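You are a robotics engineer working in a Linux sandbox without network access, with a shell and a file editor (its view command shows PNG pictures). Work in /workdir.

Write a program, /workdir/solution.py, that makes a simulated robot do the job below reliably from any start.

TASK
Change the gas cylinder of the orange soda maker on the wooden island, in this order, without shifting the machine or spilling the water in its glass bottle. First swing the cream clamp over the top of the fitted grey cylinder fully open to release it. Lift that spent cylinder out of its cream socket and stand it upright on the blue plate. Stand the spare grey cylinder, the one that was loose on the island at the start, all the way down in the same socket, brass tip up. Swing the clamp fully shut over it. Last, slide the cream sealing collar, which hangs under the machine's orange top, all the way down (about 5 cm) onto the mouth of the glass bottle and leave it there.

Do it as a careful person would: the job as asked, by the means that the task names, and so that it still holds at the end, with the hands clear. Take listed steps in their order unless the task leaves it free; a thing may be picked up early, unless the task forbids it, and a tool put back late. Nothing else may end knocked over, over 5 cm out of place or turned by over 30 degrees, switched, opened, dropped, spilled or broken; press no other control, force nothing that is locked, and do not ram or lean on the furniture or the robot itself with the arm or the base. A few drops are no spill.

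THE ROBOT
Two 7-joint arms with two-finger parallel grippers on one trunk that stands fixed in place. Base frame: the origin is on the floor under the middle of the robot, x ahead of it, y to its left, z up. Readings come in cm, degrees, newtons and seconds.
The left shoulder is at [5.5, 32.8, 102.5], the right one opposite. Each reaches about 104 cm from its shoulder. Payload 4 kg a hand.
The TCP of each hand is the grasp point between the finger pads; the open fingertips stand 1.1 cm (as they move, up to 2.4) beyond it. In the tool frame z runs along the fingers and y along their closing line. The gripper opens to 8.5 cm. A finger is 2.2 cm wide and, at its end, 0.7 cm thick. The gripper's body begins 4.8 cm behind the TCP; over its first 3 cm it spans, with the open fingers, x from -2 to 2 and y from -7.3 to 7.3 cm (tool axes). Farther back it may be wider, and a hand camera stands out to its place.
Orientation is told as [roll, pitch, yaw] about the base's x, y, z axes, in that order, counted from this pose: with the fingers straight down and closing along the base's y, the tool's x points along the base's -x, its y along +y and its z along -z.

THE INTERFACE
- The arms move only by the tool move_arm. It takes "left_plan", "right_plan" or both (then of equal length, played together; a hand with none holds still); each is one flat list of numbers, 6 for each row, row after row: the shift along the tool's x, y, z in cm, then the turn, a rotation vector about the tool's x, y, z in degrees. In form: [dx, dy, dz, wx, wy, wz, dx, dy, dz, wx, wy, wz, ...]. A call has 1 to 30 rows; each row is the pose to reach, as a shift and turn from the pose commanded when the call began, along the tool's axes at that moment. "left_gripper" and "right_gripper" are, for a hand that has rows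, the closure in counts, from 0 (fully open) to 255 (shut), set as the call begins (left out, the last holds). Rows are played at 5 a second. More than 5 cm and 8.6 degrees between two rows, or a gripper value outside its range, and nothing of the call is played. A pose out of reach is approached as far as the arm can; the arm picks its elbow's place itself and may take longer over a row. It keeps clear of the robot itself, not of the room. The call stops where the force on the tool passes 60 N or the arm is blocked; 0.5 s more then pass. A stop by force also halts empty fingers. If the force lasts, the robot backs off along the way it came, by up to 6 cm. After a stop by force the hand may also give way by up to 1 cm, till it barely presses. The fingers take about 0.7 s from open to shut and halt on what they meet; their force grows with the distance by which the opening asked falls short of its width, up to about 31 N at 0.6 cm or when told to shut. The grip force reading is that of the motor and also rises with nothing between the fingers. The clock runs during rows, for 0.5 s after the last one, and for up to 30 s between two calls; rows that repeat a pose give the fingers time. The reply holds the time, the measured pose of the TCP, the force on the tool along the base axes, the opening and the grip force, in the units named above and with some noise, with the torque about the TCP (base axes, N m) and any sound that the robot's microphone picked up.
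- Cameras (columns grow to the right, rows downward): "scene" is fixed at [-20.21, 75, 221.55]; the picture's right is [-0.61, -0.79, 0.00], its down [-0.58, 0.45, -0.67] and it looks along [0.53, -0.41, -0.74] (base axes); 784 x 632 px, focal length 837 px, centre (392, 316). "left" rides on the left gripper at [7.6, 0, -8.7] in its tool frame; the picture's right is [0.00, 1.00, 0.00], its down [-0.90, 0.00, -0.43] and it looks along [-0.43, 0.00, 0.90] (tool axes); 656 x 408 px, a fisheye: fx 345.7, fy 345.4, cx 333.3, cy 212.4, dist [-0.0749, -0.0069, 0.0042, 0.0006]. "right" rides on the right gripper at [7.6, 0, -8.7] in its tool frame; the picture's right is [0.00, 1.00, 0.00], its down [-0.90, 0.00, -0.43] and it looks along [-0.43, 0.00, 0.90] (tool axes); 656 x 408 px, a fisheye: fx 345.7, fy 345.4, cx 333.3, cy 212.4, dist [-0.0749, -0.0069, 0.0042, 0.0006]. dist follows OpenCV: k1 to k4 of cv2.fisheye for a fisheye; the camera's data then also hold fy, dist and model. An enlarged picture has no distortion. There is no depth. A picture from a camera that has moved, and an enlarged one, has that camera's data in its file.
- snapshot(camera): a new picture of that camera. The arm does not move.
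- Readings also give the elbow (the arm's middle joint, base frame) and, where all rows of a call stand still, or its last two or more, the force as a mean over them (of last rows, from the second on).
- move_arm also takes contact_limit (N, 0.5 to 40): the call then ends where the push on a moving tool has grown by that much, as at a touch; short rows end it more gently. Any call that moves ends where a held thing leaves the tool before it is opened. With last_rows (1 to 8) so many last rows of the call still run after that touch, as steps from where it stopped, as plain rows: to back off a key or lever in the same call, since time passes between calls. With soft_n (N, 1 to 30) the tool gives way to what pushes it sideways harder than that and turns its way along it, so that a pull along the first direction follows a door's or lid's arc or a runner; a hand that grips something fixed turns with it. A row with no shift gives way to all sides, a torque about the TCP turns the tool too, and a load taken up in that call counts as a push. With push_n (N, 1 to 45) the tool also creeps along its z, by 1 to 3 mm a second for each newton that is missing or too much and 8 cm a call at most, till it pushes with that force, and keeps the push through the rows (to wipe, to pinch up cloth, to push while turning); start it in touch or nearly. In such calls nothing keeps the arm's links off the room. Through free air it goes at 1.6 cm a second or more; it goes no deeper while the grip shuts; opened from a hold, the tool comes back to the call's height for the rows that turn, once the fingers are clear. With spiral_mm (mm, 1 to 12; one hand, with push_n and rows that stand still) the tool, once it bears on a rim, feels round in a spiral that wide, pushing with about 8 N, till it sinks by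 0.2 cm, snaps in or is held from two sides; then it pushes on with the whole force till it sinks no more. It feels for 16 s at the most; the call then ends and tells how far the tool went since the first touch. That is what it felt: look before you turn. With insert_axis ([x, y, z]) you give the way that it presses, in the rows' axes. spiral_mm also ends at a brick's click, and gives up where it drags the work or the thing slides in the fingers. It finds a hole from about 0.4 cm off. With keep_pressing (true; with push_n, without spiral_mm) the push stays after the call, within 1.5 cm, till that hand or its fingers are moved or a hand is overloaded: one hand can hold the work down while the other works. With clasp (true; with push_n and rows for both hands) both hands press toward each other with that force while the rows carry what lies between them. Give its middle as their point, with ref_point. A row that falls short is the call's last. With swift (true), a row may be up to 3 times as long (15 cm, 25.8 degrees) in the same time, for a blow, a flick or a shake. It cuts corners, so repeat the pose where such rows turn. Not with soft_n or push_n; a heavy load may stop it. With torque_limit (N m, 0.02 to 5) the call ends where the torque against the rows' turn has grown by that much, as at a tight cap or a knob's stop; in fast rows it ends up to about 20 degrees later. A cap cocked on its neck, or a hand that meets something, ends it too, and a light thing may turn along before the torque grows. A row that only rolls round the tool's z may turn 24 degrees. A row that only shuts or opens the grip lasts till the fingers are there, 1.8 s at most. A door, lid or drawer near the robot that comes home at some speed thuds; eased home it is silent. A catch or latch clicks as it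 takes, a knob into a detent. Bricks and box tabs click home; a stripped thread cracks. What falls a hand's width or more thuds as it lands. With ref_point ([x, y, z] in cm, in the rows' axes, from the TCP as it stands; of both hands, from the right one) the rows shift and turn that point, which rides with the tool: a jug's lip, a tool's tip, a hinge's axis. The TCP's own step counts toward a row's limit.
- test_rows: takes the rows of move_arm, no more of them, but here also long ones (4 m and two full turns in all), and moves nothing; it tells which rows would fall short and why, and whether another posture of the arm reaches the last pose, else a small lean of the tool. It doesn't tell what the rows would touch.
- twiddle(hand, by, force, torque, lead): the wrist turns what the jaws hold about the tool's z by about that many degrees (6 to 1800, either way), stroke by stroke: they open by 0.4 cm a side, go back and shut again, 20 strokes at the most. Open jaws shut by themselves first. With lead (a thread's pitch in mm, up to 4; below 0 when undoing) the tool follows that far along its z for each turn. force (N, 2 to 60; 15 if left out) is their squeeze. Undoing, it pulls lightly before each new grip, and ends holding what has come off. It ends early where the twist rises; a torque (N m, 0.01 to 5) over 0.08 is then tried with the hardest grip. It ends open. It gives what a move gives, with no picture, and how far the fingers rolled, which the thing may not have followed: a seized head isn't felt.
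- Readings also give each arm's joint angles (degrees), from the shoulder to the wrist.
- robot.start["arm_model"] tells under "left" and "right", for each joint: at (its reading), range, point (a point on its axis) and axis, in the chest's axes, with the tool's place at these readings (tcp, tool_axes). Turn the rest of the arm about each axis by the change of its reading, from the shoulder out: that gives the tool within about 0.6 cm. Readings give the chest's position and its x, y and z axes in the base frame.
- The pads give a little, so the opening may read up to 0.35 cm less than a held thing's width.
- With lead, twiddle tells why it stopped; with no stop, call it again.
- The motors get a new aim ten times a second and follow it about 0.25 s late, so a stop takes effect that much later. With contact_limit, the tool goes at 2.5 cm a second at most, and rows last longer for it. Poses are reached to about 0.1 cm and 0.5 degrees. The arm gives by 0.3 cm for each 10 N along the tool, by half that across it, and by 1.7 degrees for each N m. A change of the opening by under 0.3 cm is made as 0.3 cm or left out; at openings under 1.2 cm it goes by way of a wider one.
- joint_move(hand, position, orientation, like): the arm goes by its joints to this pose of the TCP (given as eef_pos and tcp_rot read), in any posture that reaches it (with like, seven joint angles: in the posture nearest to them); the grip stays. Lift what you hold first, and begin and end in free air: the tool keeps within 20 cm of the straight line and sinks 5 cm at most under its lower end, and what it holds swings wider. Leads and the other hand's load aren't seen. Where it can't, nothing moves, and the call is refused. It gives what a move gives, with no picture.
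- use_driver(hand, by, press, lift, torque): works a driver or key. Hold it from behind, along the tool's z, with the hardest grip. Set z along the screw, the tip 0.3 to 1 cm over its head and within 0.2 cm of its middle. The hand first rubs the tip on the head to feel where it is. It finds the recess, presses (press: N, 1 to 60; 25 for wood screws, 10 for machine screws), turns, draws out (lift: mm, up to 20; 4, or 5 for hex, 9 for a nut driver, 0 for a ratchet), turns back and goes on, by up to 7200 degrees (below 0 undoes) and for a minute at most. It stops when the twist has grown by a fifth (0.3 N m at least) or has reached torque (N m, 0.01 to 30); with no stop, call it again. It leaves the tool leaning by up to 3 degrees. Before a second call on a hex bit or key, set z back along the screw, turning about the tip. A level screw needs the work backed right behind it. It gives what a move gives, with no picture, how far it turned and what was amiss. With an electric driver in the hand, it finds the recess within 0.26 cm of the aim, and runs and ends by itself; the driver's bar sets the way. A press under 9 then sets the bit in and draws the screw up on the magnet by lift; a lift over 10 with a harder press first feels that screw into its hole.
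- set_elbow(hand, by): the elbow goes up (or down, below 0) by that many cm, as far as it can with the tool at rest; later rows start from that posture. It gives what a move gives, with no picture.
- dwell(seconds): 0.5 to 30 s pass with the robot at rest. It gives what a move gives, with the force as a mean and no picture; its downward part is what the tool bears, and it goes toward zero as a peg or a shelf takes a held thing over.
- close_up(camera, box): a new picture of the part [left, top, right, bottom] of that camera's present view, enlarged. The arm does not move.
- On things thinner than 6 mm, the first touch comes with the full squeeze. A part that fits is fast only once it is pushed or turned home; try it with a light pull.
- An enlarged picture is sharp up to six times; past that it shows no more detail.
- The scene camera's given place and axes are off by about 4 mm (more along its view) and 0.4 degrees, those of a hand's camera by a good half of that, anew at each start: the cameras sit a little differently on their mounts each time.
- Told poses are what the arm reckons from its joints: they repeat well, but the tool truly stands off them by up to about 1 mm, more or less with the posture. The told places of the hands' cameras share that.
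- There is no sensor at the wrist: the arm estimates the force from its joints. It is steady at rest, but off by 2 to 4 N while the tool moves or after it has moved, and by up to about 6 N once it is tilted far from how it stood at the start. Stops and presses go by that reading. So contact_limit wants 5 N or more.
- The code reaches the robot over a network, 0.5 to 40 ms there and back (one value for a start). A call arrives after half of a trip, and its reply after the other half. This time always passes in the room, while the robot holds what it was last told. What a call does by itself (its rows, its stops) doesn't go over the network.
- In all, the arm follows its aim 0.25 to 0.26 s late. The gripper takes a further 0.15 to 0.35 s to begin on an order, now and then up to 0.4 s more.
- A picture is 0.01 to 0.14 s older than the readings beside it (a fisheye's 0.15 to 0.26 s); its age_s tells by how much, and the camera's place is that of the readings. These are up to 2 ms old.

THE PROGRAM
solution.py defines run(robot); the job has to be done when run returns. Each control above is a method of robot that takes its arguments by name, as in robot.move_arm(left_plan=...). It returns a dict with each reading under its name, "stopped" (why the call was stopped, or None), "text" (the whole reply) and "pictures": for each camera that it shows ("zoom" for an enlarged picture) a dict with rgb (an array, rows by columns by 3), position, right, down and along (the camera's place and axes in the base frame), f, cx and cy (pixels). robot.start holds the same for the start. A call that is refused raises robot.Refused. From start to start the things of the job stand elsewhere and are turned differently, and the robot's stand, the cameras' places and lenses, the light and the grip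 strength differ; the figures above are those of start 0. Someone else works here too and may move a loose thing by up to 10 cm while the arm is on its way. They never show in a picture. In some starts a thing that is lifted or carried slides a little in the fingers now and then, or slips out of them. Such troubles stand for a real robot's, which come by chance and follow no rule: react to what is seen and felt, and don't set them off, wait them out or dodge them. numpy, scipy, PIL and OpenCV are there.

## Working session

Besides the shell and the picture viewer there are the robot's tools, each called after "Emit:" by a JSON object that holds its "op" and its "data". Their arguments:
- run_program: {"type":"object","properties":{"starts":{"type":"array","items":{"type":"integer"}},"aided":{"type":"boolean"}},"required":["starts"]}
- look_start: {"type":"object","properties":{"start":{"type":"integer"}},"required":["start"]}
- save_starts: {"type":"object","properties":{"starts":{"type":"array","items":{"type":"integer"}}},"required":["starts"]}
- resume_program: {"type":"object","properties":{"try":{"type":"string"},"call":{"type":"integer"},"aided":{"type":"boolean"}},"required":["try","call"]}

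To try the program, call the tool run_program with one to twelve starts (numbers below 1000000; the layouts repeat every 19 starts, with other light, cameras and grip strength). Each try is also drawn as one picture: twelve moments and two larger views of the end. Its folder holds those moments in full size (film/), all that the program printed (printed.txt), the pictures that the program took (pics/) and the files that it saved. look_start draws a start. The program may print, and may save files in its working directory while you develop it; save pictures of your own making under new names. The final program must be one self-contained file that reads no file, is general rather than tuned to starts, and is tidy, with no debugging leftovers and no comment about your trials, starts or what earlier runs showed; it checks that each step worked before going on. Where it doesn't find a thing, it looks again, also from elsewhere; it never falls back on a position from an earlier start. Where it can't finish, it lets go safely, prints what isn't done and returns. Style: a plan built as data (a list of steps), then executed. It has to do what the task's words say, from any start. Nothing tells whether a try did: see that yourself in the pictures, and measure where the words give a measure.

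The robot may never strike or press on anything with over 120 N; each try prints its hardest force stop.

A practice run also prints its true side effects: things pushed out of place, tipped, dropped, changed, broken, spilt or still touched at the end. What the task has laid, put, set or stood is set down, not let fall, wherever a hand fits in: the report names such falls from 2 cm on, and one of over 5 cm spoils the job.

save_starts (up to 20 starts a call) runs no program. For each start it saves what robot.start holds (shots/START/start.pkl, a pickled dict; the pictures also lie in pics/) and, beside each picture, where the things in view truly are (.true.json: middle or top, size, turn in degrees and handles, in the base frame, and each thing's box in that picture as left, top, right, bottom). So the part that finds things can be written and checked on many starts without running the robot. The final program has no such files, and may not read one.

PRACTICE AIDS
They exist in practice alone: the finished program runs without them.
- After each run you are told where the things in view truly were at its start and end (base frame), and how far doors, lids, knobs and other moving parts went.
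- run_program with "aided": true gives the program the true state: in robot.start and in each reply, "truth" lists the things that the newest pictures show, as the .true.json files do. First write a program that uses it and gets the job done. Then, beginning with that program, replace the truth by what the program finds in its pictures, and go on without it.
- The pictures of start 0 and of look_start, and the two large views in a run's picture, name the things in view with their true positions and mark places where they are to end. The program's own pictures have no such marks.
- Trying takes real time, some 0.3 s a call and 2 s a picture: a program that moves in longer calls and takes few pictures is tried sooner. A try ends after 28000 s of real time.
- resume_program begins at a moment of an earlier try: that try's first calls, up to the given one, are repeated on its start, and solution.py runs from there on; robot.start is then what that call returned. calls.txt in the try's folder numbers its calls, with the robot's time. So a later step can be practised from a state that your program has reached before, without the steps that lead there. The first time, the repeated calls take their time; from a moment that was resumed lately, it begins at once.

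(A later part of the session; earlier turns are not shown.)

```bash
cd /workdir; cat src/e_arm.py src/f_hand.py
```

```text
# ---------------------------------------------------------------- model of an arm

OPEN_GAP = 8.5
TRAVEL_MARGIN = 4.5
HAND_BULK = [0, 1, 8, 9, 16, 18, 20, 21, 23]    # the few spheres that outline the hand
LINKS = list(range(24, 33))                     # forearm, elbow and upper arm


def hand_spheres(gap):
    """The gripper with its camera as spheres (x, y, z, radius) in the tool frame."""
    shut = 1.0 - min(gap / OPEN_GAP, 1.0)
    tip = 1.1 + 1.3 * np.sin(shut * np.pi / 2)
    paired = [(0.0, gap / 2 + 0.35, tip - 0.9, 1.1), (0.0, gap / 2 + 0.55, tip - 2.6, 1.15),
              (0.0, gap / 2 + 1.6, tip - 4.8, 1.6), (0.0, 5.8 - 2.6 * shut, -6.5 + 1.8 * shut, 1.8),
              (0.0, 5.6 - 0.9 * shut, -8.8 + 2.3 * shut, 1.7), (0.0, 3.2 - 2.2 * shut, -5.8 + 1.2 * shut, 1.9),
              (0.0, 1.8, -7.4, 2.6), (5.5, 2.5, -15.2, 2.4)]
    single = [(0.0, 0.0, z, 4.0) for z in (-12.0, -15.0, -18.0)] + [(0.0, 0.0, z, 4.5) for z in (-22.0, -26.0)]
    single += [(0.0, 0.0, -31.0, 5.8), (-4.0, 0.0, -10.1, 2.4), (8.1, 0.0, -9.9, 2.2)]
    return np.array([(x, side * y, z, radius) for x, y, z, radius in paired for side in (1, -1)] + single)


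def chain(points, directions, angles):
    """Turn an arm about its joints' axes: the hand's turn and shift, and where the axes then lie."""
    axes, shift, new_points, new_directions = np.eye(3), np.zeros((*angles.shape[:-1], 3)), [], []
    for index, (point, direction) in enumerate(zip(points, directions)):
        new_points.append(axes @ point + shift)
        new_directions.append(axes @ direction + 0.0 * shift)
        axes = axes @ turn(direction, angles[..., index])
        shift = new_points[-1] - axes @ point
    return axes, shift, np.stack(new_points, -2), np.stack(new_directions, -2)


class ArmModel:
    """Kinematics of one arm, which stands straight up at zero. All methods work on arrays of postures."""

    def __init__(self, start, side):
        given = start["arm_model"][side]
        chest, origin = np.array(start["chest axes"]).T, np.array(start["chest position"])
        self.low, self.high = np.array(given["range"]).T
        self.low[3] = 15.0      # a straight elbow can hardly be steered
        axes, shift, points, directions = chain(np.array(given["point"]) @ chest.T + origin,
                                                unit(np.array(given["axis"]) @ chest.T), -np.array(given["at"]))
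        self.directions = np.rint(directions)
        self.senses = self.directions.sum(axis=1)
        self.upright_tool = np.rint(axes @ chest @ np.array(given["tool_axes"]).T)
        self.shoulder = np.r_[points[0, :2], points[1, 2]]
        top = (axes @ (chest @ given["tcp"] + origin) + shift)[2]
        self.upper, self.lower, self.hand = np.diff([*points[[1, 3, 5], 2], top])
        self.points = self.shoulder + np.cumsum([0, 0, 0, self.upper, 0, self.lower, 0])[:, None] * UP

    def forward(self, joints):
        """TCP, tool axes, and the places of the joints."""
        axes, shift, points, _ = chain(self.points, self.directions, joints)
        return axes @ (self.points[-1] + self.hand * UP) + shift, axes @ self.upright_tool, points

    def posture(self, position, axes, swivel=0.0, wrist=-1.0):
        """Elbow-up joint angles for tool poses, with the upper arm rolled by swivel; NaN out of reach."""
        reach = position - self.hand * axes[..., 2] - self.shoulder
        with np.errstate(invalid="ignore"):
            bend = np.arccos(((reach ** 2).sum(-1) - self.upper ** 2 - self.lower ** 2) / (2 * self.upper * self.lower))
            ahead = self.lower * np.sin(bend) * np.cos(np.radians(swivel))
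            aside = self.lower * np.sin(bend) * np.sin(np.radians(swivel))
            along = self.upper + self.lower * np.cos(bend)
            lean = np.arccos(reach[..., 2] / np.hypot(ahead, along)) - np.arctan2(ahead, along)
            swing = (np.arctan2(reach[..., 1], reach[..., 0])
                     - np.arctan2(aside, ahead * np.cos(lean) + along * np.sin(lean)))
        swing, lean, bend = np.degrees([swing, lean, bend])
        forearm = turn(UP, swing) @ turn((0, 1, 0), lean) @ turn(UP, swivel + 0 * bend) @ turn((0, 1, 0), bend)
        rest = np.swapaxes(forearm, -1, -2) @ axes @ self.upright_tool.T
        wrist_joints = np.degrees([np.arctan2(wrist * rest[..., 1, 2], wrist * rest[..., 0, 2]),
                                   wrist * np.arccos(np.clip(rest[..., 2, 2], -1, 1)),
                                   np.arctan2(wrist * rest[..., 2, 1], -wrist * rest[..., 2, 0])])
        return np.stack([wrap(swing), lean, swivel + 0 * bend, bend, *wrist_joints], -1) * self.senses

    def slack(self, joints):
        """Distance of each posture from the nearest joint limit."""
        return np.minimum(joints - self.low, self.high - joints).min(axis=-1)

    def spheres(self, joints, gap):
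        """The hand, then the forearm and the upper arm, as spheres in the base frame."""
        tcp, tool, points = self.forward(joints)
        hand = hand_spheres(gap)
        links = [(3, 5, share, 4.9) for share in (0.8, 0.62, 0.44, 0.26)] + [(3, 3, 0.0, 7.0)]
        links += [(1, 3, share, 5.4) for share in (0.8, 0.6, 0.4, 0.2)]
        links += [(1, 1, 0.0, 6.5)]
        first, second, share, radius = map(np.array, zip(*links))
        centres = np.concatenate([tcp[..., None, :] + hand[:, :3] @ np.swapaxes(tool, -1, -2),
                                  points[..., first, :] + share[:, None] * (points[..., second, :] - points[..., first, :])],
                                 axis=-2)
        radii = np.broadcast_to(np.r_[hand[:, 3], radius], centres.shape[:-1])
        return np.concatenate([centres, radii[..., None]], axis=-1)


def distances(spheres, obstacles):
    """Gap between every sphere and the nearest of the prisms."""
    x, y, z, size = np.moveaxis(spheres.astype(np.float32), -1, 0)
    nearest = np.full(x.shape, 99.0, np.float32)
    for middle_x, middle_y, cos, sin, half_x, half_y, radius, bottom, top in np.array(obstacles, np.float32):
        along = np.abs((x - middle_x) * cos + (y - middle_y) * sin) - half_x
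        across = np.abs((y - middle_y) * cos - (x - middle_x) * sin) - half_y
        beside = np.maximum(np.hypot(np.maximum(along, 0), np.maximum(across, 0)) - radius, 0)
        nearest = np.minimum(nearest, np.hypot(beside, np.maximum(np.maximum(bottom - z, z - top), 0)))
    return nearest - size


class Space:
    """What one arm has to keep clear of: the things, the island, the robot and the room."""

    def __init__(self, model, obstacles, other_arm):
        self.model, self.obstacles = model, obstacles
        self.surroundings = [prism(ball, ball[2] - ball[3], ball[2] + ball[3], ball[3])
                             for ball in other_arm[HAND_BULK + LINKS]]
        self.surroundings += [prism((-5.5, 0), 0.0, 150.0, 3.0), prism((-2, 0), 147.0, 162.0, half=(8.5, 8.5)),
                              prism(model.shoulder * [1, -1, 1], 0.0, 108.0, 6.0),
                              prism((0, 0), 0.0, WORKTOP - 2.0, 400.0),
                              prism((-125, 0), 0.0, 250.0, half=(100.0, 300.0)),
                              prism((0, 205), 0.0, 250.0, half=(300.0, 100.0)),
                              prism((0, -205), 0.0, 250.0, half=(300.0, 100.0))]

    def clearance(self, joints, gap):
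        """Least room around the arm in each posture; nearness to a joint's limit counts as little room.

        The links' places are less sure than the hand's, so their room is counted short.
        """
        spheres = self.model.spheres(joints, gap)
        room = distances(spheres, self.obstacles)
        room[..., LINKS] -= 1.5
        around = distances(spheres[..., HAND_BULK + LINKS, :], self.surroundings) - 2.0
        hand, upper_arm = spheres[..., HAND_BULK, None, :], spheres[..., None, -4:, :]
        own = np.linalg.norm(hand[..., :3] - upper_arm[..., :3], axis=-1) - hand[..., 3] - upper_arm[..., 3] - 2.0
        return np.nan_to_num(np.min([room[..., :-1].min(axis=-1), around.min(axis=-1), own.min(axis=(-1, -2)),
                                     self.model.slack(joints) / 3.0], axis=0), nan=-9.0)

    def route(self, start, goal, gap):
        """Postures that lead from start to goal through free air, joined by straight joint motion."""
        ends = np.array([start, goal])
        room_at_ends = self.clearance(ends, gap)

        def free(postures):
            from_ends = joint_distance(postures[:, None], ends)
            wanted = np.minimum((room_at_ends - 0.4 + 0.08 * from_ends).min(axis=1), TRAVEL_MARGIN)
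            return self.clearance(postures, gap) >= wanted

        random = np.random.default_rng(0)
        for spread in (25.0, 45.0, 70.0):
            stops = start + random.uniform(-0.2, 1.2, (500, 1)).clip(0, 1) * (goal - start)
            stops += random.normal(0.0, spread, stops.shape) * random.uniform(0.15, 1.0, (len(stops), 1))
            nodes = np.vstack([ends, stops[free(stops)][:200]])
            lengths, proven = joint_distance(nodes[:, None], nodes) + 5.0, set()
            for _ in range(700):
                _, path = shortest(lengths, 0, 1)
                if not path:
                    break
                for first, second in zip(path, path[1:]):
                    if (first, second) not in proven:
                        count = int(lengths[first, second] / 1.5) + 2
                        if not free(np.linspace(nodes[first], nodes[second], count)).all():
                            lengths[first, second] = lengths[second, first] = 0.0
                            break
                        proven.add((first, second))
                else:
                    return nodes[path]
        raise Trouble("the arm finds no free way")


def joint_distance(first, second):
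    """Difference of postures in degrees, where the joints that swing more of the arm count more."""
    return np.linalg.norm((first - second) * [1.0, 1.0, 0.7, 0.8, 0.45, 0.45, 0.2], axis=-1)


def shortest(lengths, source, target):
    """Length and nodes of the shortest way through a graph; no nodes if there is none."""
    totals, previous = dijkstra(csr_matrix(lengths), indices=source, return_predecessors=True)
    path = [target] if np.isfinite(totals[target]) else []
    while path and path[-1] != source:
        path.append(previous[path[-1]])
    return totals[target], path[::-1]


# ---------------------------------------------------------------- driving an arm

HANGING = np.diag([-1.0, 1.0, -1.0])    # tool axes at which the told orientation is zero


class Hand:
    """One arm of the robot, with its latest readings."""

    def __init__(self, robot, side):
        self.robot, self.side = robot, side
        self.model = ArmModel(robot.start, side)
        self.clicks = 0
        self.read(robot.start)

    def read(self, reply):
        self.position, angles, self.joints, self.force, self.gap = (
            np.array(reply[f"{self.side}_{name}"], float)
            for name in ("eef_pos", "tcp_rot", "joint angles", "ft_force", "finger_gap"))
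        self.axes = Rotation.from_euler("xyz", angles, degrees=True).as_matrix() @ HANGING
        self.clicks += "heard: click" in reply["text"]
        self.stopped = reply["stopped"]

    @property
    def spheres(self):
        return self.model.spheres(self.joints, self.gap) + np.r_[self.position - self.model.forward(self.joints)[0], 0.0]

    @property
    def posture(self):
        """The model's joint angles for the present pose; they differ a little from the real arm's."""
        _, _, swivel, _, _, bend, _ = self.joints * self.model.senses
        posture = self.model.posture(self.position, self.axes, swivel, np.sign(bend))
        return posture if np.abs(posture - self.joints).max() < 20.0 else self.joints

    def viewpoint(self, x, y, z, yaw, pitch):
        """Posture for a pose that is given for the left hand and mirrored for the right."""
        mirror = np.sign(self.model.shoulder[1])
        return self.model.posture(np.array([x, mirror * y, z]), aim(mirror * yaw, pitch), 0.0, 1.0)

    def move(self, poses, step=2.0, closure=None, **limits):
        """Lead the tool through poses (position, axes), step cm to a row; False if it was stopped."""
        rows, (position, axes) = [], (self.position, self.axes)
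        for next_position, next_axes in poses:
            twist = rotation_between(axes, next_axes)
            count = int(max(np.linalg.norm(next_position - position), np.linalg.norm(twist) / 2.0) / step) + 1
            rows += [(position + share * (next_position - position),
                      axes @ Rotation.from_rotvec(share * twist, degrees=True).as_matrix())
                     for share in np.arange(1, count + 1) / count]
            position, axes = next_position, next_axes
        if closure is not None:
            limits[f"{self.side}_gripper"] = closure
        for first in range(0, len(rows), 30):
            plan = [float(number) for position, axes in rows[first:first + 30]
                    for number in (*(position - self.position) @ self.axes, *rotation_between(self.axes, axes))]
            self.read(self.robot.move_arm(**{f"{self.side}_plan": plan}, **limits))
            if self.stopped:
                return False
        return True

    def shift(self, offset, step=2.0, **limits):
        return self.move([(self.position + offset, self.axes)], step, **limits)

    def pause(self):
        """Stand still, so that the force is read at rest and a picture is sharp."""
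        self.read(self.robot.dwell(seconds=0.5))

    def set_fingers(self, closure):
        self.move([(self.position, self.axes)] * 8, closure=closure)

    def lift_elbow(self):
        """Undo the elbow's drift, so that the arm keeps the posture that was planned."""
        if abs(self.joints[2]) > 8.0:
            self.read(self.robot.set_elbow(hand=self.side, by=5.0))

    def swing_to(self, joints):
        position, axes, _ = self.model.forward(joints)
        with warnings.catch_warnings():
            warnings.simplefilter("ignore")
            angles = Rotation.from_matrix(axes @ HANGING).as_euler("xyz", degrees=True)
        self.read(self.robot.joint_move(hand=self.side, position=position.tolist(),
                                        orientation=angles.tolist(), like=joints.tolist()))
        if self.stopped:
            raise Trouble(f"the {self.side} arm met something on its way")

    def press_home(self, clicks_before, depth):
        """Press down in small steps, by depth at most, until a click was heard and the part stands firm."""
        lowest, enough = self.position[2] - depth, min(self.force[2] + 30.0, 48.0)
        while self.position[2] > lowest and self.force[2] < enough and not self.stopped:
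            if self.clicks > clicks_before:
                enough = min(enough, self.force[2] + 5.0)
            self.move([(self.position - 0.15 * UP, self.axes)] * 3)
```

```bash
cd /workdir; cat src/g_plan.py src/h_world.py src/i_steps.py
```

```text
# ---------------------------------------------------------------- planning pushes

STICK = np.array([1.1, 1.25, 1.2])      # half sizes of the shut fingertips, along the tool's axes
STICK_MIDDLE = 1.4                      # how far their middle lies beyond the TCP
STAND_OFF = 10.0


def clamp_stroke(start, end):
    """Points of the clamp to be touched, with its normals there, from just clear of it to the end angle."""
    face = -1.0 if end > start else 1.0
    angles = np.r_[start, np.linspace(start, end, 10)]
    swing = turn((0, 1, 0), angles)
    normals = face * swing @ UP
    points = HINGE - (7.5 - 0.008 * angles)[:, None] * swing[..., 0] + (face < 0) * CLAMP_THICKNESS * normals
    points[0] += (1.1 + 0.25 * face) * normals[0]
    return points, normals


def collar_stroke(start, end):
    depths = np.r_[start - 1.3, np.linspace(start, end, 3)]
    return HANDLE_TOP - depths[:, None] * UP, np.tile(UP, (len(depths), 1))


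def stick_path(machine, stroke, axes):
    """TCP places for a push with shut fingers: the way in, the stroke, and the way out."""
    points, normals = stroke
    points, normals = np.vstack([points, points[-1] + 1.8 * normals[-1]]), np.vstack([normals, normals[-1]])
    normals = normals @ machine.axes.T
    ahead = axes[..., None, :, 2]
    touching = machine.point(points) + normals * (np.abs(normals @ axes) @ STICK)[..., None] - STICK_MIDDLE * ahead
    back = np.array([1.0, 0.65, 0.3])[:, None] * STAND_OFF * ahead
    return np.concatenate([touching[..., :1, :] - back, touching, touching[..., -1:, :] - back[..., ::-1, :]], axis=-2)


def plan_push(space, joints, machine, stroke, slants, rolls):
    """Merit, tool axes and first posture of the best way for one arm to make the stroke from beside the machine."""
    side, slant, pitch, roll, swivel, wrist = np.array(list(itertools.product(
        (-1, 1), slants, (0, 10, 20, 30, 45), rolls, (0, -25, 25, -50, 50), (-1, 1))), float).T
    axes = aim(machine.yaw + side * (90.0 + slant), pitch, roll)
    postures = space.model.posture(stick_path(machine, stroke, axes), axes[:, None], swivel[:, None], wrist[:, None])
    smooth = np.abs(np.diff(postures, axis=1)).max(axis=(1, 2)) < 30.0
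    room = np.full(postures.shape[:2], -9.0)
    room[smooth] = np.minimum(space.clearance(postures[smooth], 0.0), 2.5)
    merit = (0.6 * room.min(axis=1) + room.mean(axis=1) + 0.015 * np.abs(postures[..., 5]).min(axis=1).clip(0, 25)
             - 0.012 * (pitch + np.abs(roll)) - 0.004 * (np.abs(slant) + np.abs(swivel))
             - 0.002 * joint_distance(postures[:, 0], joints))
    merit = np.where(room.min(axis=1) > 0.3, merit, -np.inf)
    best = merit.argmax()
    return merit[best], axes[best], postures[best, 0]


# ---------------------------------------------------------------- planning carries

CELL = 2.5
YAWS = np.arange(-162.0, 163.0, 6.0)
LOW_CARRY = 1.5
LOAD = np.array([(0, 0, height, CYLINDER_RADIUS) for height in (3, 10, 17, 24)] + [(0, 0, 29.0, 1.2)])


@dataclass(frozen=True)
class Way:
    """Places of a carried cylinder's foot, with the hand's yaw at each."""
    cost: float
    feet: np.ndarray
    yaws: np.ndarray


class CarryMap:
    """Where one arm can hold a cylinder upright, low over the island, and at what cost."""

    def __init__(self, space, machine, island):
        self.space, self.table = space, machine.z
        self.edges = ConvexHull(island[:, :2]).equations
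        low, high = (np.rint((bound - machine.place) / CELL) for bound in (island.min(axis=0), island.max(axis=0)))
        cells = np.stack(np.meshgrid(*(np.arange(low[k] - 3, high[k] + 4) for k in (0, 1)), [0.0], indexing="ij"), -1)
        self.feet = self.raised(machine.place + CELL * cells.reshape(-1, 3))
        room = self.room(self.feet[:, None], YAWS)
        toll = 1.0 + 0.5 * np.maximum(5.5 - room, 0.0) ** 2
        toll += (0.5 * (self.feet[:, 2] - self.table - LOW_CARRY) + 2.0 * self.overhang(self.feet).clip(0, 4))[:, None]
        self.toll = np.where(room > 0.4, toll, np.inf).reshape(*cells.shape[:2], len(YAWS))

    def overhang(self, places):
        """How far places lie outside the part of the island that things have been seen on."""
        return (places[..., :2] @ self.edges[:, :2].T + self.edges[:, 2]).max(axis=-1)

    def raised(self, places):
        """The places at carrying height, which rises over the plate and the socket."""
        heights = np.full(len(places), self.table + LOW_CARRY)
        for shape in self.space.obstacles:
            if shape[-1] < self.table + 10.0:
                gap = distances(np.c_[places[:, :2], np.tile([shape[-1], CYLINDER_RADIUS], (len(places), 1))], [shape])
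                heights = np.maximum(heights, shape[-1] + 1.0 - 1.3 * np.maximum(gap - 2.5, 0.0))
        return np.c_[places[:, :2], heights]

    def postures(self, feet, yaws, back=0.0):
        return self.space.model.posture(feet + GRIP_HEIGHT * UP - back * heading(yaws), aim(yaws))

    def clearance(self, postures, gap):
        room = np.full(postures.shape[:-1], -9.0)
        usable = self.space.model.slack(postures) > 0.0
        room[usable] = self.space.clearance(postures[usable], gap)
        return room

    def room(self, feet, yaws):
        tall = [shape for shape in self.space.obstacles if shape[-1] >= self.table + 10.0]
        tall.append(prism(self.space.model.shoulder, 0.0, 140.0, 8.0))
        load = distances(np.concatenate([feet, 0.0 * feet[..., :1]], axis=-1)[..., None, :] + LOAD, tall).min(axis=-1)
        return np.minimum(self.clearance(self.postures(feet, yaws), 2 * CYLINDER_RADIUS), load)

    def access(self, places):
        """Cost, for each place and yaw, of reaching round a standing cylinder with open fingers."""
        room = np.min([self.clearance(self.postures(places[:, None], YAWS, back), OPEN_GAP)
                       for back in np.linspace(0.0, STAND_OFF, 4)], axis=0)
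        return np.where(room > 0.4, 1.0 + 12.0 * np.maximum(3.5 - room, 0.0) ** 2, np.inf)

    def free_places(self):
        """Places on the island where a cylinder may stand for a while."""
        places = self.feet[self.overhang(self.feet) < -1.0] * [1, 1, 0] + self.table * UP
        return places[distances(np.c_[places + UP, 0.0 * places[:, 0]], self.space.obstacles) > 7.0]

    def nodes(self, places):
        nearest = np.linalg.norm(places[:, None, :2] - self.feet[:, :2], axis=-1).argmin(axis=1)
        return nearest[:, None] * len(YAWS) + np.arange(len(YAWS))

    def way(self, start, start_costs, goals, goal_costs):
        """The cheapest way from start to one of the goals, given the costs of each yaw at both ends; or None."""
        source, sink = self.toll.size, self.toll.size + 1
        index = np.arange(self.toll.size).reshape(self.toll.shape)
        links = [(np.full(len(YAWS), source), self.nodes(start[None]), start_costs),
                 (self.nodes(goals), np.full(goal_costs.shape, sink), goal_costs)]
        for step in filter(any, itertools.product((-1, 0, 1), repeat=3)):
            first = tuple(slice(max(-move, 0), size - max(move, 0)) for move, size in zip(step, index.shape))
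            second = tuple(slice(max(move, 0), size - max(-move, 0)) for move, size in zip(step, index.shape))
            links.append((index[first], index[second], self.toll[second] * np.linalg.norm(np.multiply(step, [CELL, CELL, 1.5]))))
        tails, heads, costs = (np.concatenate([link[k].ravel() for link in links]) for k in range(3))
        real = np.isfinite(costs)
        cost, path = shortest(csr_matrix((costs[real], (tails[real], heads[real])), (sink + 1, sink + 1)), source, sink)
        if not path:
            return None
        cells, turns = np.divmod(path[1:-1], len(YAWS))
        goal = goals[np.linalg.norm(goals[:, :2] - self.feet[cells[-1], :2], axis=1).argmin()]
        coarse = np.c_[self.feet[cells, :2], YAWS[turns]]
        coarse = np.vstack([[*start[:2], coarse[0, 2]], coarse[1:-1], [*goal[:2], coarse[-1, 2]]])
        dense = ndimage.zoom(coarse, (3, 1), order=1, mode="nearest")
        for blur in (4.0, 2.0, 0.5):
            smooth = ndimage.gaussian_filter1d(np.pad(dense, ((16, 16), (0, 0)), "reflect", reflect_type="odd"), blur, axis=0)
            feet, yaws = self.raised(smooth[16:-16]), smooth[16:-16, 2]
            if self.room(feet, yaws).min() > min(self.room(self.raised(dense), dense[:, 2]).min() - 0.2, 2.0):
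                break
        return Way(cost, feet, yaws)


# ---------------------------------------------------------------- knowing the scene

REST = (44.0, 40.0, 141.0, -10.0, 35.0)     # x, y, z, yaw and pitch of a hand that is out of the way
VIEWPOINTS = [(38.0, 52.0, 141.0, 15.0, 55.0), (52.0, 22.0, 141.0, -20.0, 45.0),
              (62.0, 50.0, 141.0, -25.0, 50.0), (28.0, 58.0, 141.0, 45.0, 50.0)]
UNSEEN = prism((85.0, 0.0), 0.0, WORKTOP + 35.0, half=(57.0, 150.0))    # where things may be, until all are found
MOVED = 2.0                                 # a thing seen this far from its known place has been moved
CLOSE = 55.0                                # within this distance a hand's camera measures well
TITLES = {"machine": "soda maker", "plate": "blue plate", "spare": "spare cylinder", "spent": "spent cylinder"}


class World:
    """What is known of the things and the arms, and the means to look and to get about."""

    def __init__(self, robot):
        self.robot = robot
        self.hands = [Hand(robot, "left"), Hand(robot, "right")]
        self.things = {}
        self.grip = None                    # the hold on a cylinder, while one is in a hand
        self.socket = None                  # where the fitted cylinder stood, as the hand that took it saw it
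        self.island = np.zeros((0, 3))      # points of the island's top on which something has stood
        self.scene_correction = np.zeros(3)

    @property
    def machine(self):
        return self.things["machine"]

    def other(self, hand):
        return self.hands[hand is self.hands[0]]

    def others(self, name):
        return [thing for key, thing in self.things.items() if key != name]

    def note(self, name, thing):
        """Record where a standing thing is."""
        self.things[name] = thing
        footprint = (thing.point([(x, y, 0.0) for x in (-4.7, 18.8) for y in (-7.0, 7.0)]) if name == "machine"
                     else thing.place + (9.0 if name == "plate" else 5.0) * AROUND)
        self.island = np.vstack([self.island, footprint])

    def space(self, hand, without=(), other_at_rest=True):
        """The room around an arm, leaving out the named things and parts of the machine."""
        other = self.other(hand)
        obstacles = [shape for name, thing in self.things.items() if name not in without
                     for shape in thing.obstacles(without)]
        return Space(hand.model, obstacles + [UNSEEN] * (len(self.things) < len(TITLES)),
                     other.model.spheres(other.viewpoint(*REST), OPEN_GAP) if other_at_rest else other.spheres)

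    def travel(self, hand, goal):
        """Take an empty hand to a posture, looking again on the way where it nears a loose thing."""
        stops = self.space(hand, other_at_rest=False).route(hand.posture, goal, hand.gap)
        for first, second in zip(stops, stops[1:]):
            for joints in np.linspace(first, second, int(joint_distance(first, second) / 22.0) + 2)[1:]:
                loose = [shape for thing in self.things.values() for shape in thing.obstacles()]
                if len(self.things) == len(TITLES) and distances(hand.model.spheres(joints, hand.gap), loose).min() < 12.0:
                    self.look(hand)
                hand.swing_to(joints)

    def rest(self, hand):
        if joint_distance(hand.joints, hand.viewpoint(*REST)) > 10.0:
            self.travel(hand, hand.viewpoint(*REST))

    def go_to_work(self, hand, posture, closure):
        self.rest(self.other(hand))
        self.travel(hand, posture)
        hand.set_fingers(closure)

    def picture(self, hand=None):
        """A new picture from a hand's camera, or else from the scene camera."""
        if hand:
            hand.pause()
        camera = hand.side if hand else "scene"
        return Picture(self.robot.snapshot(camera=camera)["pictures"][camera],
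                       np.vstack([each.spheres for each in self.hands]), 0.0 if hand else self.scene_correction)

    def find(self, name, pictures, reach=14.0):
        """Fit a known thing where it was, or else seek it nearby."""
        thing, others = self.things[name], self.others(name)
        middle = thing.point((10.2, 0.0, 0.0)) if name == "machine" else thing.place
        return (sighting(pictures, thing, thing.DOUBT, others)
                or seek(pictures, thing, middle[:2, None] + [-reach, reach], others))

    def look(self, hand, needed=None, own=None):
        """Check the standing things in new pictures; the needed one has to be seen. Returns the hand's picture."""
        own = own or self.picture(hand)
        pictures, changes = [own, self.picture()], []
        for name, thing in list(self.things.items()):
            if self.grip and name == self.grip.name:
                continue
            found = self.find(name, pictures)
            if not found and name == needed:
                found = self.find(name, [self.picture(self.other(hand))])
                if not found:
                    self.search(name, thing)
                    raise Changed(f"the {TITLES[name]} had to be sought from elsewhere")
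            if found and found.thing.distance(thing.place) > MOVED:
                changes.append(TITLES[name])
                self.note(name, found.thing)
            elif found and found.distance < CLOSE:
                self.things[name] = found.thing
        if changes:
            raise Changed(f"moved: the {' and the '.join(changes)}")
        return own

    def search(self, name, kind, pictures=()):
        """Find a thing anywhere on the island, taking the free hands to new viewpoints until it is seen."""
        pictures = list(pictures)
        free = [hand for hand in self.hands if not (self.grip and self.grip.hand is hand)]
        for viewpoint in [None] * bool(pictures) + [REST] + VIEWPOINTS:
            if viewpoint:
                for hand in free:
                    self.travel(hand, hand.viewpoint(*viewpoint))
                pictures += [self.picture()] + [self.picture(hand) for hand in free]
            found = seek(pictures[-6:], kind, WORK_AREA, self.others(name))
            if found:
                return self.note(name, found.thing)
        raise Trouble(f"the {TITLES[name]} is nowhere to be seen")

    def align_scene_camera(self, picture):
        """Correct the scene camera's place, so that it sees the machine where the hands do."""
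        found = fit(picture, self.machine, {"x": 1.5, "y": 1.5, "yaw": 0.5}, self.others("machine"))
        if found.convincing:
            self.scene_correction = self.scene_correction + self.machine.place - found.thing.place
            picture.eye += self.machine.place - found.thing.place


# ---------------------------------------------------------------- holding a cylinder

class Grip:
    """How a cylinder lies in a hand, in the tool's frame."""

    def __init__(self, hand, name, cylinder):
        self.hand, self.name = hand, name
        self.unloaded = hand.force[2]
        self.update(cylinder)

    def update(self, cylinder):
        self.foot = (cylinder.place - self.hand.position) @ self.hand.axes
        self.axis = cylinder.axes[:, 2] @ self.hand.axes

    @property
    def cylinder(self):
        return Cylinder(*(self.hand.position + self.hand.axes @ self.foot),
                        *np.degrees(np.arcsin((self.hand.axes @ self.axis)[:2])))

    @property
    def yaw(self):
        return np.degrees(np.arctan2(self.hand.axes[1, 2], self.hand.axes[0, 2]))

    @property
    def bearing(self):
        """Whether the hand carries the cylinder's weight."""
        return self.hand.force[2] < self.unloaded - 0.5 * CYLINDER_WEIGHT

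    @property
    def sound(self):
        """Whether the cylinder still lies about as it was taken."""
        return -self.foot[0] < GRIP_HEIGHT + 2.0 and self.axis[0] > np.cos(np.radians(4.0))

    def pose(self, foot, yaw):
        """The tool pose that holds the cylinder upright with its foot at the given place."""
        axes = aim(yaw) @ Rotation.align_vectors([[1.0, 0.0, 0.0]], [self.axis])[0].as_matrix()
        return foot - axes @ self.foot, axes


def check_grip(world):
    """See whether the held cylinder has slid or tilted; returns the picture."""
    grip = world.grip
    picture, believed = world.picture(grip.hand), grip.cylinder
    others = world.others(grip.name)
    found = fit(picture, believed, {"x": 0.1, "y": 0.1, "z": 0.3, "lean_x": 0.5, "lean_y": 0.5}, others)
    note("grip", found, believed)
    if found.hits < 3 * found.misses or not found.convincing:
        fits = [found]
        for slide, lean in itertools.product((0.0, 1.5, 3.0, 4.5, 6.0), (0.0, -6.0, 6.0, -14.0, 14.0)):
            axes = Rotation.from_rotvec(lean * grip.hand.axes[:, 1], degrees=True).as_matrix() @ believed.axes
            guess = Cylinder(*(grip.hand.position + axes @ believed.axes.T @ (believed.place - grip.hand.position)
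                               - slide * axes[:, 2]), *np.degrees(np.arcsin(axes[:2, 2])))
            fits.append(fit(picture, guess, {"x": 0.3, "y": 0.3, "z": 0.7, "lean_x": 1.5, "lean_y": 1.5}, others))
        found = max(fits, key=lambda each: each.hits - each.misses)
        note("regrip", found, believed)
    world.things[grip.name] = grip.cylinder
    return picture
```

```bash
cd /workdir; cat dev/vt.py dev/det.py dev/pl.py dev/data.py dev/mont.py dev/collect.py; cat dev/phys.py | head -150
```

```text
import sys,time;sys.path[:0]=['/workdir','/workdir/dev']
from solution import *
import solution as S
from cam import loadpic
from data import layout,start
np.set_printoptions(precision=2,suppress=True,linewidth=150)
def draw(d,things,k=2,spheres=np.zeros((0,4)),box=None):
    p=Picture(d,spheres);im=cv2.resize(d['rgb'],None,fx=k,fy=k,interpolation=cv2.INTER_CUBIC)
    for t in things:
        o=Outline(p,t,[q for u in things if u is not t for q in u.parts()])
        for x,y in (o.pixels+.5)*k-.5: cv2.circle(im,(int(x*16),int(y*16)),16,(0,255,0),-1,cv2.LINE_AA,4)
    if box: im=im[box[1]*k:box[3]*k,box[0]*k:box[2]*k]
    return im
def save(ims,cols=2,name='a'):
    h=max(i.shape[0] for i in ims);w=max(i.shape[1] for i in ims)
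    ims=[np.pad(i,((0,h-i.shape[0]),(0,w-i.shape[1]),(0,0))) for i in ims]
    while len(ims)%cols: ims.append(ims[0]*0)
    cv2.imwrite(f'/workdir/v/{name}.png',np.vstack([np.hstack(ims[i:i+cols]) for i in range(0,len(ims),cols)])[:,:,::-1])
def r(t): return {k:round(float(v),2) for k,v in t.__dict__.items()}
import glob
def truth(s):
    L=layout(s);return Machine(*L['bay'],91.,L['yaw']),Cylinder(*L['spare'],91.),Plate(*L['plate'],91.)
_M={}
def models(s=0):
    if not _M:
        st=start(0);_M.update({k:ArmModel(st,k) for k in('left','right')})
    return _M
def own(d,gap=8.5):
    """spheres of the hand that carries camera d"""
    C=np.array([d['right'],d['down'],d['along']]).T
    T=np.array([[0,1,0],[-.902,0,-.431],[-.431,0,.902]]).T
    R=C@T.T;p=d['position']-R@[7.6,0,-8.7];h=hand_spheres(gap)
    return np.c_[p+h[:,:3]@R.T,h[:,3]]
from vt import *
import pickle
def spheres_of(st):
    M={k:ArmModel(st,k) for k in('left','right')}
    return np.vstack([M[k].spheres(np.array(st[k+'_joint angles']),8.5) for k in M])
def start_pics(s,cams=('scene','left','right')):
    st=start(s);sp=spheres_of(st);return [Picture(st['pictures'][c],sp) for c in cams]
def survey_pics(s):
    M=models();sp=np.vstack([M[k].spheres(M[k].posture(np.array([44,sg*40,141.]),aim(-5*sg,35),0.,1.),8.5) for k,sg in(('left',1),('right',-1))])
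    return [Picture(loadpic(sorted(glob.glob(f'../runs/012_start{s}/pics/*_{c}.png'))[-1][:-4]),sp) for c in('scene','left','right')]
if __name__=='__main__':
  for s in list(range(0,79,3))+[100,101,102,103]:
    P=start_pics(s) if s<100 else survey_pics(s);m,sp,pl=truth(s);t=time.time()
    a=likely_places(P,machine_score,WORK_AREA,[],3);b=likely_places(P,plate_score,WORK_AREA,[m,m.fitted],3);c=likely_places(P,cylinder_score,WORK_AREA,[m,m.fitted,pl],4)
    t=time.time()-t;g=machine_guesses(P,a[0])
    D=lambda A,p:np.linalg.norm(A-p,axis=1).round(1)
    print(s,D(a,m.point((10.2,0,0))),[int(wrap(x.yaw-m.yaw)) for x in g[::-1]],D(b,pl.place),D(c,sp.place),round(t,1))
from vt import *
M=models();OT={'left':'right','right':'left'};SG={'left':1,'right':-1}
REST={k:M[k].posture(np.array([44,SG[k]*40,141.]),aim(-10*SG[k],35),0.,1.) for k in M}
def space(k,things,without=()): return Space(M[k],[o for t in things for o in t.obstacles(without)],M[OT[k]].spheres(REST[OT[k]],8.5))
def push(m,things,stroke,slants,without,rolls=(0,)):
    out=[]
    for k in M:
        sp=space(k,things,without);me,ax,q=plan_push(sp,REST[k],m,stroke,slants,rolls)
        room=sp.clearance(sp.model.posture(stick_path(m,stroke,ax),ax,q[2]*sp.model.senses[2],np.sign(q[5]*sp.model.senses[5])),0).min()
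        out.append(f"{k[0]}{me:.1f}/{room:.1f}({wrap(np.degrees(np.arctan2(ax[1,2],ax[0,2]))-m.yaw):.0f},{np.degrees(np.arcsin(-ax[2,2])):.0f},{np.degrees(np.arctan2(ax[2,1],ax[2,0])):.0f})" if me>-9 else k[0]+'-')
    return ' '.join(out)
def island(m,sp,pl): return np.vstack([m.point([(u,v,0) for u in(-4.7,18.8) for v in(-7,7)]),sp.place+5*AROUND,pl.place+9*AROUND])
def carry(m,things,isl,a,b):
    out=[]
    for k in M:
        c=CarryMap(space(k,things),m,isl);w=c.way(a,c.access(a[None])[0],b[None],c.access(b[None]))
        out.append(f"{k[0]}{w.cost:.0f}({w.yaws[0]:.0f}>{w.yaws[-1]:.0f} r{c.room(w.feet,w.yaws).min():.1f} o{c.overhang(w.feet).max():.0f})" if w else k[0]+'-')
    return ' '.join(out)
if __name__=='__main__':
  for s in range(int(sys.argv[1]),19,2):
    m,sp,pl=truth(s);t=time.time();mo=replace(m,clamp=100);on=Cylinder(pl.x,pl.y,91.5);isl=island(m,sp,pl)
    print(s,'open',push(m,[m,m.fitted,sp,pl],clamp_stroke(0,90),range(-40,41,10),('clamp',)),'| out',carry(m,[mo,sp,pl],isl,m.fitted.place,on.place),'| in',carry(m,[mo,on,pl],isl,sp.place,m.fitted.place),
      '| shut',push(m,[m,m.fitted,on,pl],clamp_stroke(100,5),range(-40,41,10),('clamp',)),'| col',push(m,[m,m.fitted,on,pl],collar_stroke(0,5),range(10,91,10),('handle',)),round(time.time()-t))
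import json,pickle,numpy as np,glob
def things(s):
    out=[]
    for c in ['scene','left','right']: out+=json.load(open(f'/workdir/shots/{s}/pics/000_{c}.true.json'))['things']
    return out
def layout(s):
    T=[t for k in range(s%19,79,19) for t in things(k)]
    bay=[t for t in T if 'bay' in t['name']][0]
    return dict(bay=np.array(bay['top'][:2]),yaw=(bay['yaw']-90)%360,
      spare=np.array([t for t in T if 'gas cyl' in t['name'] and t['centre'][2]<107][0]['centre'][:2]),
      plate=np.array([t for t in T if 'plate' in t['name']][0]['centre'][:2]))
def start(s): return pickle.load(open(f'/workdir/shots/{s}/start.pkl','rb'))
import sys
from PIL import Image
def mont(files,out,cols=2,scale=1.0):
    ims=[Image.open(f).convert('RGB') for f in files]
    ims=[i.resize((int(i.width*scale),int(i.height*scale)),Image.LANCZOS) for i in ims]
    w=max(i.width for i in ims);h=max(i.height for i in ims)
    m=Image.new('RGB',(w*min(cols,len(ims)),h*((len(ims)+cols-1)//cols)))
    for k,i in enumerate(ims): m.paste(i,((k%cols)*w,(k//cols)*h))
    m.save(out)
if __name__=='__main__':
    mont(sys.argv[4:],sys.argv[1],int(sys.argv[2]),float(sys.argv[3]))

def run(robot):
    np.set_printoptions(precision=1,suppress=True,linewidth=150)
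    hands={s:Hand(robot,s) for s in('left','right')}
    for h in hands.values():
        h.move([(h.position+20*UP,turn((0,1,0),-38)@h.axes)],3.0)
    for s,o,sg in(('left','right',1),('right','left',-1)):
        h=hands[s];sp=Space(h.model,[prism((85,0),0,126,half=(57,150))],hands[o].spheres)
        g=h.model.posture(np.array([44,sg*40,141.]),aim(-5*sg,35),0.0,1.0)
        rt=sp.route(h.joints,g,8.5);h.travel(rt)
        print(s,len(rt),h.joints-g,h.position)
    for c in('scene','left','right'): d=robot.snapshot(camera=c)
    print(d.keys() if 0 else '',d['time'])
    import pickle;pickle.dump({s:h.joints for s,h in hands.items()},open('q.pkl','wb'))
def run(robot):
    np.set_printoptions(precision=1,suppress=True,linewidth=150)
    A=H(robot,'left');K=Kin(robot.start,'left')
    T=robot.start['truth']
    bay=np.array([t for t in T if 'bay' in t['name']][0]['top']);o=bay*[1,1,0]
    plate=np.array([t for t in T if 'plate' in t['name']][0]['centre'])
    spare=np.array([t for t in T if 'gas cyl' in t['name'] and t['centre'][2]<107][0]['centre'])
    u=np.array([0,1.,0]);v=np.array([-1.,0,0])
    def M(a,b,z):return o+a*u+b*v+z*UP
    def show(tag):
        d=A.d;print(tag,d['time'],A.p,'F',d['left_ft_force'],'T',d['left_torque'],'gap',d['left_finger_gap'],d['left_finger_force'],np.round(d['left_joint angles']),d['stopped'],[l for l in d['text'].split('\n') if not l.startswith(('left_','right_','chest','time','left joints'))])
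    def truth():
        d=robot.snapshot(camera='left')
        print('   ',[(t['name'][-8:],t.get('now',t.get('centre')),t.get('tilt')) for t in d['truth'] if 'bay' not in t['name'] and 'button' not in t['name']])
    def jm(p,R):
        qq,e=K.ik(np.array(p,float),R,[0,30,0,110,0,-50,0],lambda q:np.array([0,0,-q[2],0,0,0,0]))
        A.jm(p,R,qq);show('jm')
    def arc(ph,r,n):
        c,s=np.cos(np.radians(ph)),np.sin(np.radians(ph));return 3.8-r*c+n*s,124.5+r*s+n*c
    R=aim(10,10);z=R[:,2]
    A.go([(A.p+[0,0,5],A.R)])
    jm(M(-3.5,0,121.4)-18*z+[0,0,4],R);truth()
    A.go([(M(-3.5,0,121.4)-9*z,R)],grip=255);truth()
    A.go([(M(-3.5,0,121.4)-1.5*z,R)],step=1);show('under');truth()
    for ph in [5,10,15,20,30,45,60,75,90,95,100,103]:
        a,h=arc(ph,7,-1.6-1.1*abs(np.cos(np.radians(ph)))-1.25*np.sin(np.radians(ph)))
        A.go([(M(a,0,h)-1.5*z,R)]*3,step=.5);show(f'ph{ph}')
        if ph in(20,60,90,95,100,103):truth()
    A.go([(A.p-2*u,R),(A.p-2*u-12*z,R)]);truth()
    R=aim(42,0);z=R[:,2];g=M(0,0,112.8)
    A.go([(g-16*z+[0,0,8],R)],grip=0);show('pre');truth()
    A.go([(g-10*z,R)]);truth()
    A.go([(g,R)]*2,step=1);show('at');truth()
    A.go([(g,R)]*8,grip=255);show('grip');truth()
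    A.go([(g+[0,0,4.5],R)]*3,step=.5);show('lift');truth()
    A.go([(g+[0,0,4.5]-10*z,R)],step=1.5);show('out')
    R2=aim(80,0);p2=np.array([plate[0],plate[1],91.8+20])
    A.go([(np.array([62,25,114]),aim(55,0)),(p2+[0,0,3],R2)],step=1.5,ang=3);show('over');truth()
    A.go([(p2+[0,0,3],R2)]*3);show('rest')
    A.go([(p2+[0,0,-1],R2)],step=.2,contact_limit=6);show('down');truth()
    A.go([(A.p,A.R)]*8,grip=0);show('open');truth()
    A.go([(A.p-9*R2[:,2],A.R)]);show('back');truth()
    g2=spare*[1,1,0]+[0,0,111];R3=aim(-5,0);z3=R3[:,2]
    A.go([(np.array([55,12,115]),aim(35,0)),(g2-10*z3,R3)]);show('pre');truth()
    A.go([(g2,R3)]*2,step=1);show('at');truth()
    A.go([(g2,R3)]*8,grip=255);show('grip');truth()
    A.go([(g2+[0,0,2],R3)]*3,step=.5);show('lift');truth()
    A.go([(g-10*z+[0,0,4.5],R),(g+[0,0,4.5],R)],step=1.5,ang=3);A.go([(g+[0,0,4.5],R)]*3);show('over');truth()
    A.go([(g+[0,0,-1],R)],step=.2,contact_limit=6);show('down');truth()
    A.go([(A.p,A.R)]*8,grip=0);show('open');truth()
    A.go([(A.p-11*z,A.R)]);show('back');truth()
    R=aim(0,10);z=R[:,2]
    a,h=arc(100,7,2.3)
    A.go([(M(a,0,h)-14*z,R)],grip=255);truth()
    A.go([(M(a,0,h)-1.5*z,R)],step=1);show('behind')
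    for ph in [90,75,60,45,30,20,15,10,5,2,0,-2]:
        a,h=arc(ph,7,1.1*abs(np.cos(np.radians(ph)))+1.25*np.sin(np.radians(ph)))
        A.go([(M(a,0,h)-1.5*z,R)]*3,step=.5);show(f'ph{ph}')
        if ph in(60,20,5,2,0,-2):truth()
    A.go([(A.p+[0,0,3],R),(A.p+[0,0,3]-16*z,R)]);truth()
    R=aim(-25,20);z=R[:,2]
    A.go([(M(19.3,0,124)-14*z,R)]);show('pre');truth()
    A.go([(M(19.3,0,119.8)-1*z,R)],step=1);show('over');truth()
    for h in [119,118,117,116,115,114.4,114,113.7]:
        A.go([(M(19.3,0,h)-1*z,R)]*3,step=.4,contact_limit=35);show(f'h{h}')
        if h<115.5:truth()
    A.go([(A.p+[0,0,2],R),(A.p+[0,0,2]-12*z,R)]);truth()
    robot.dwell(seconds=3);truth()
```

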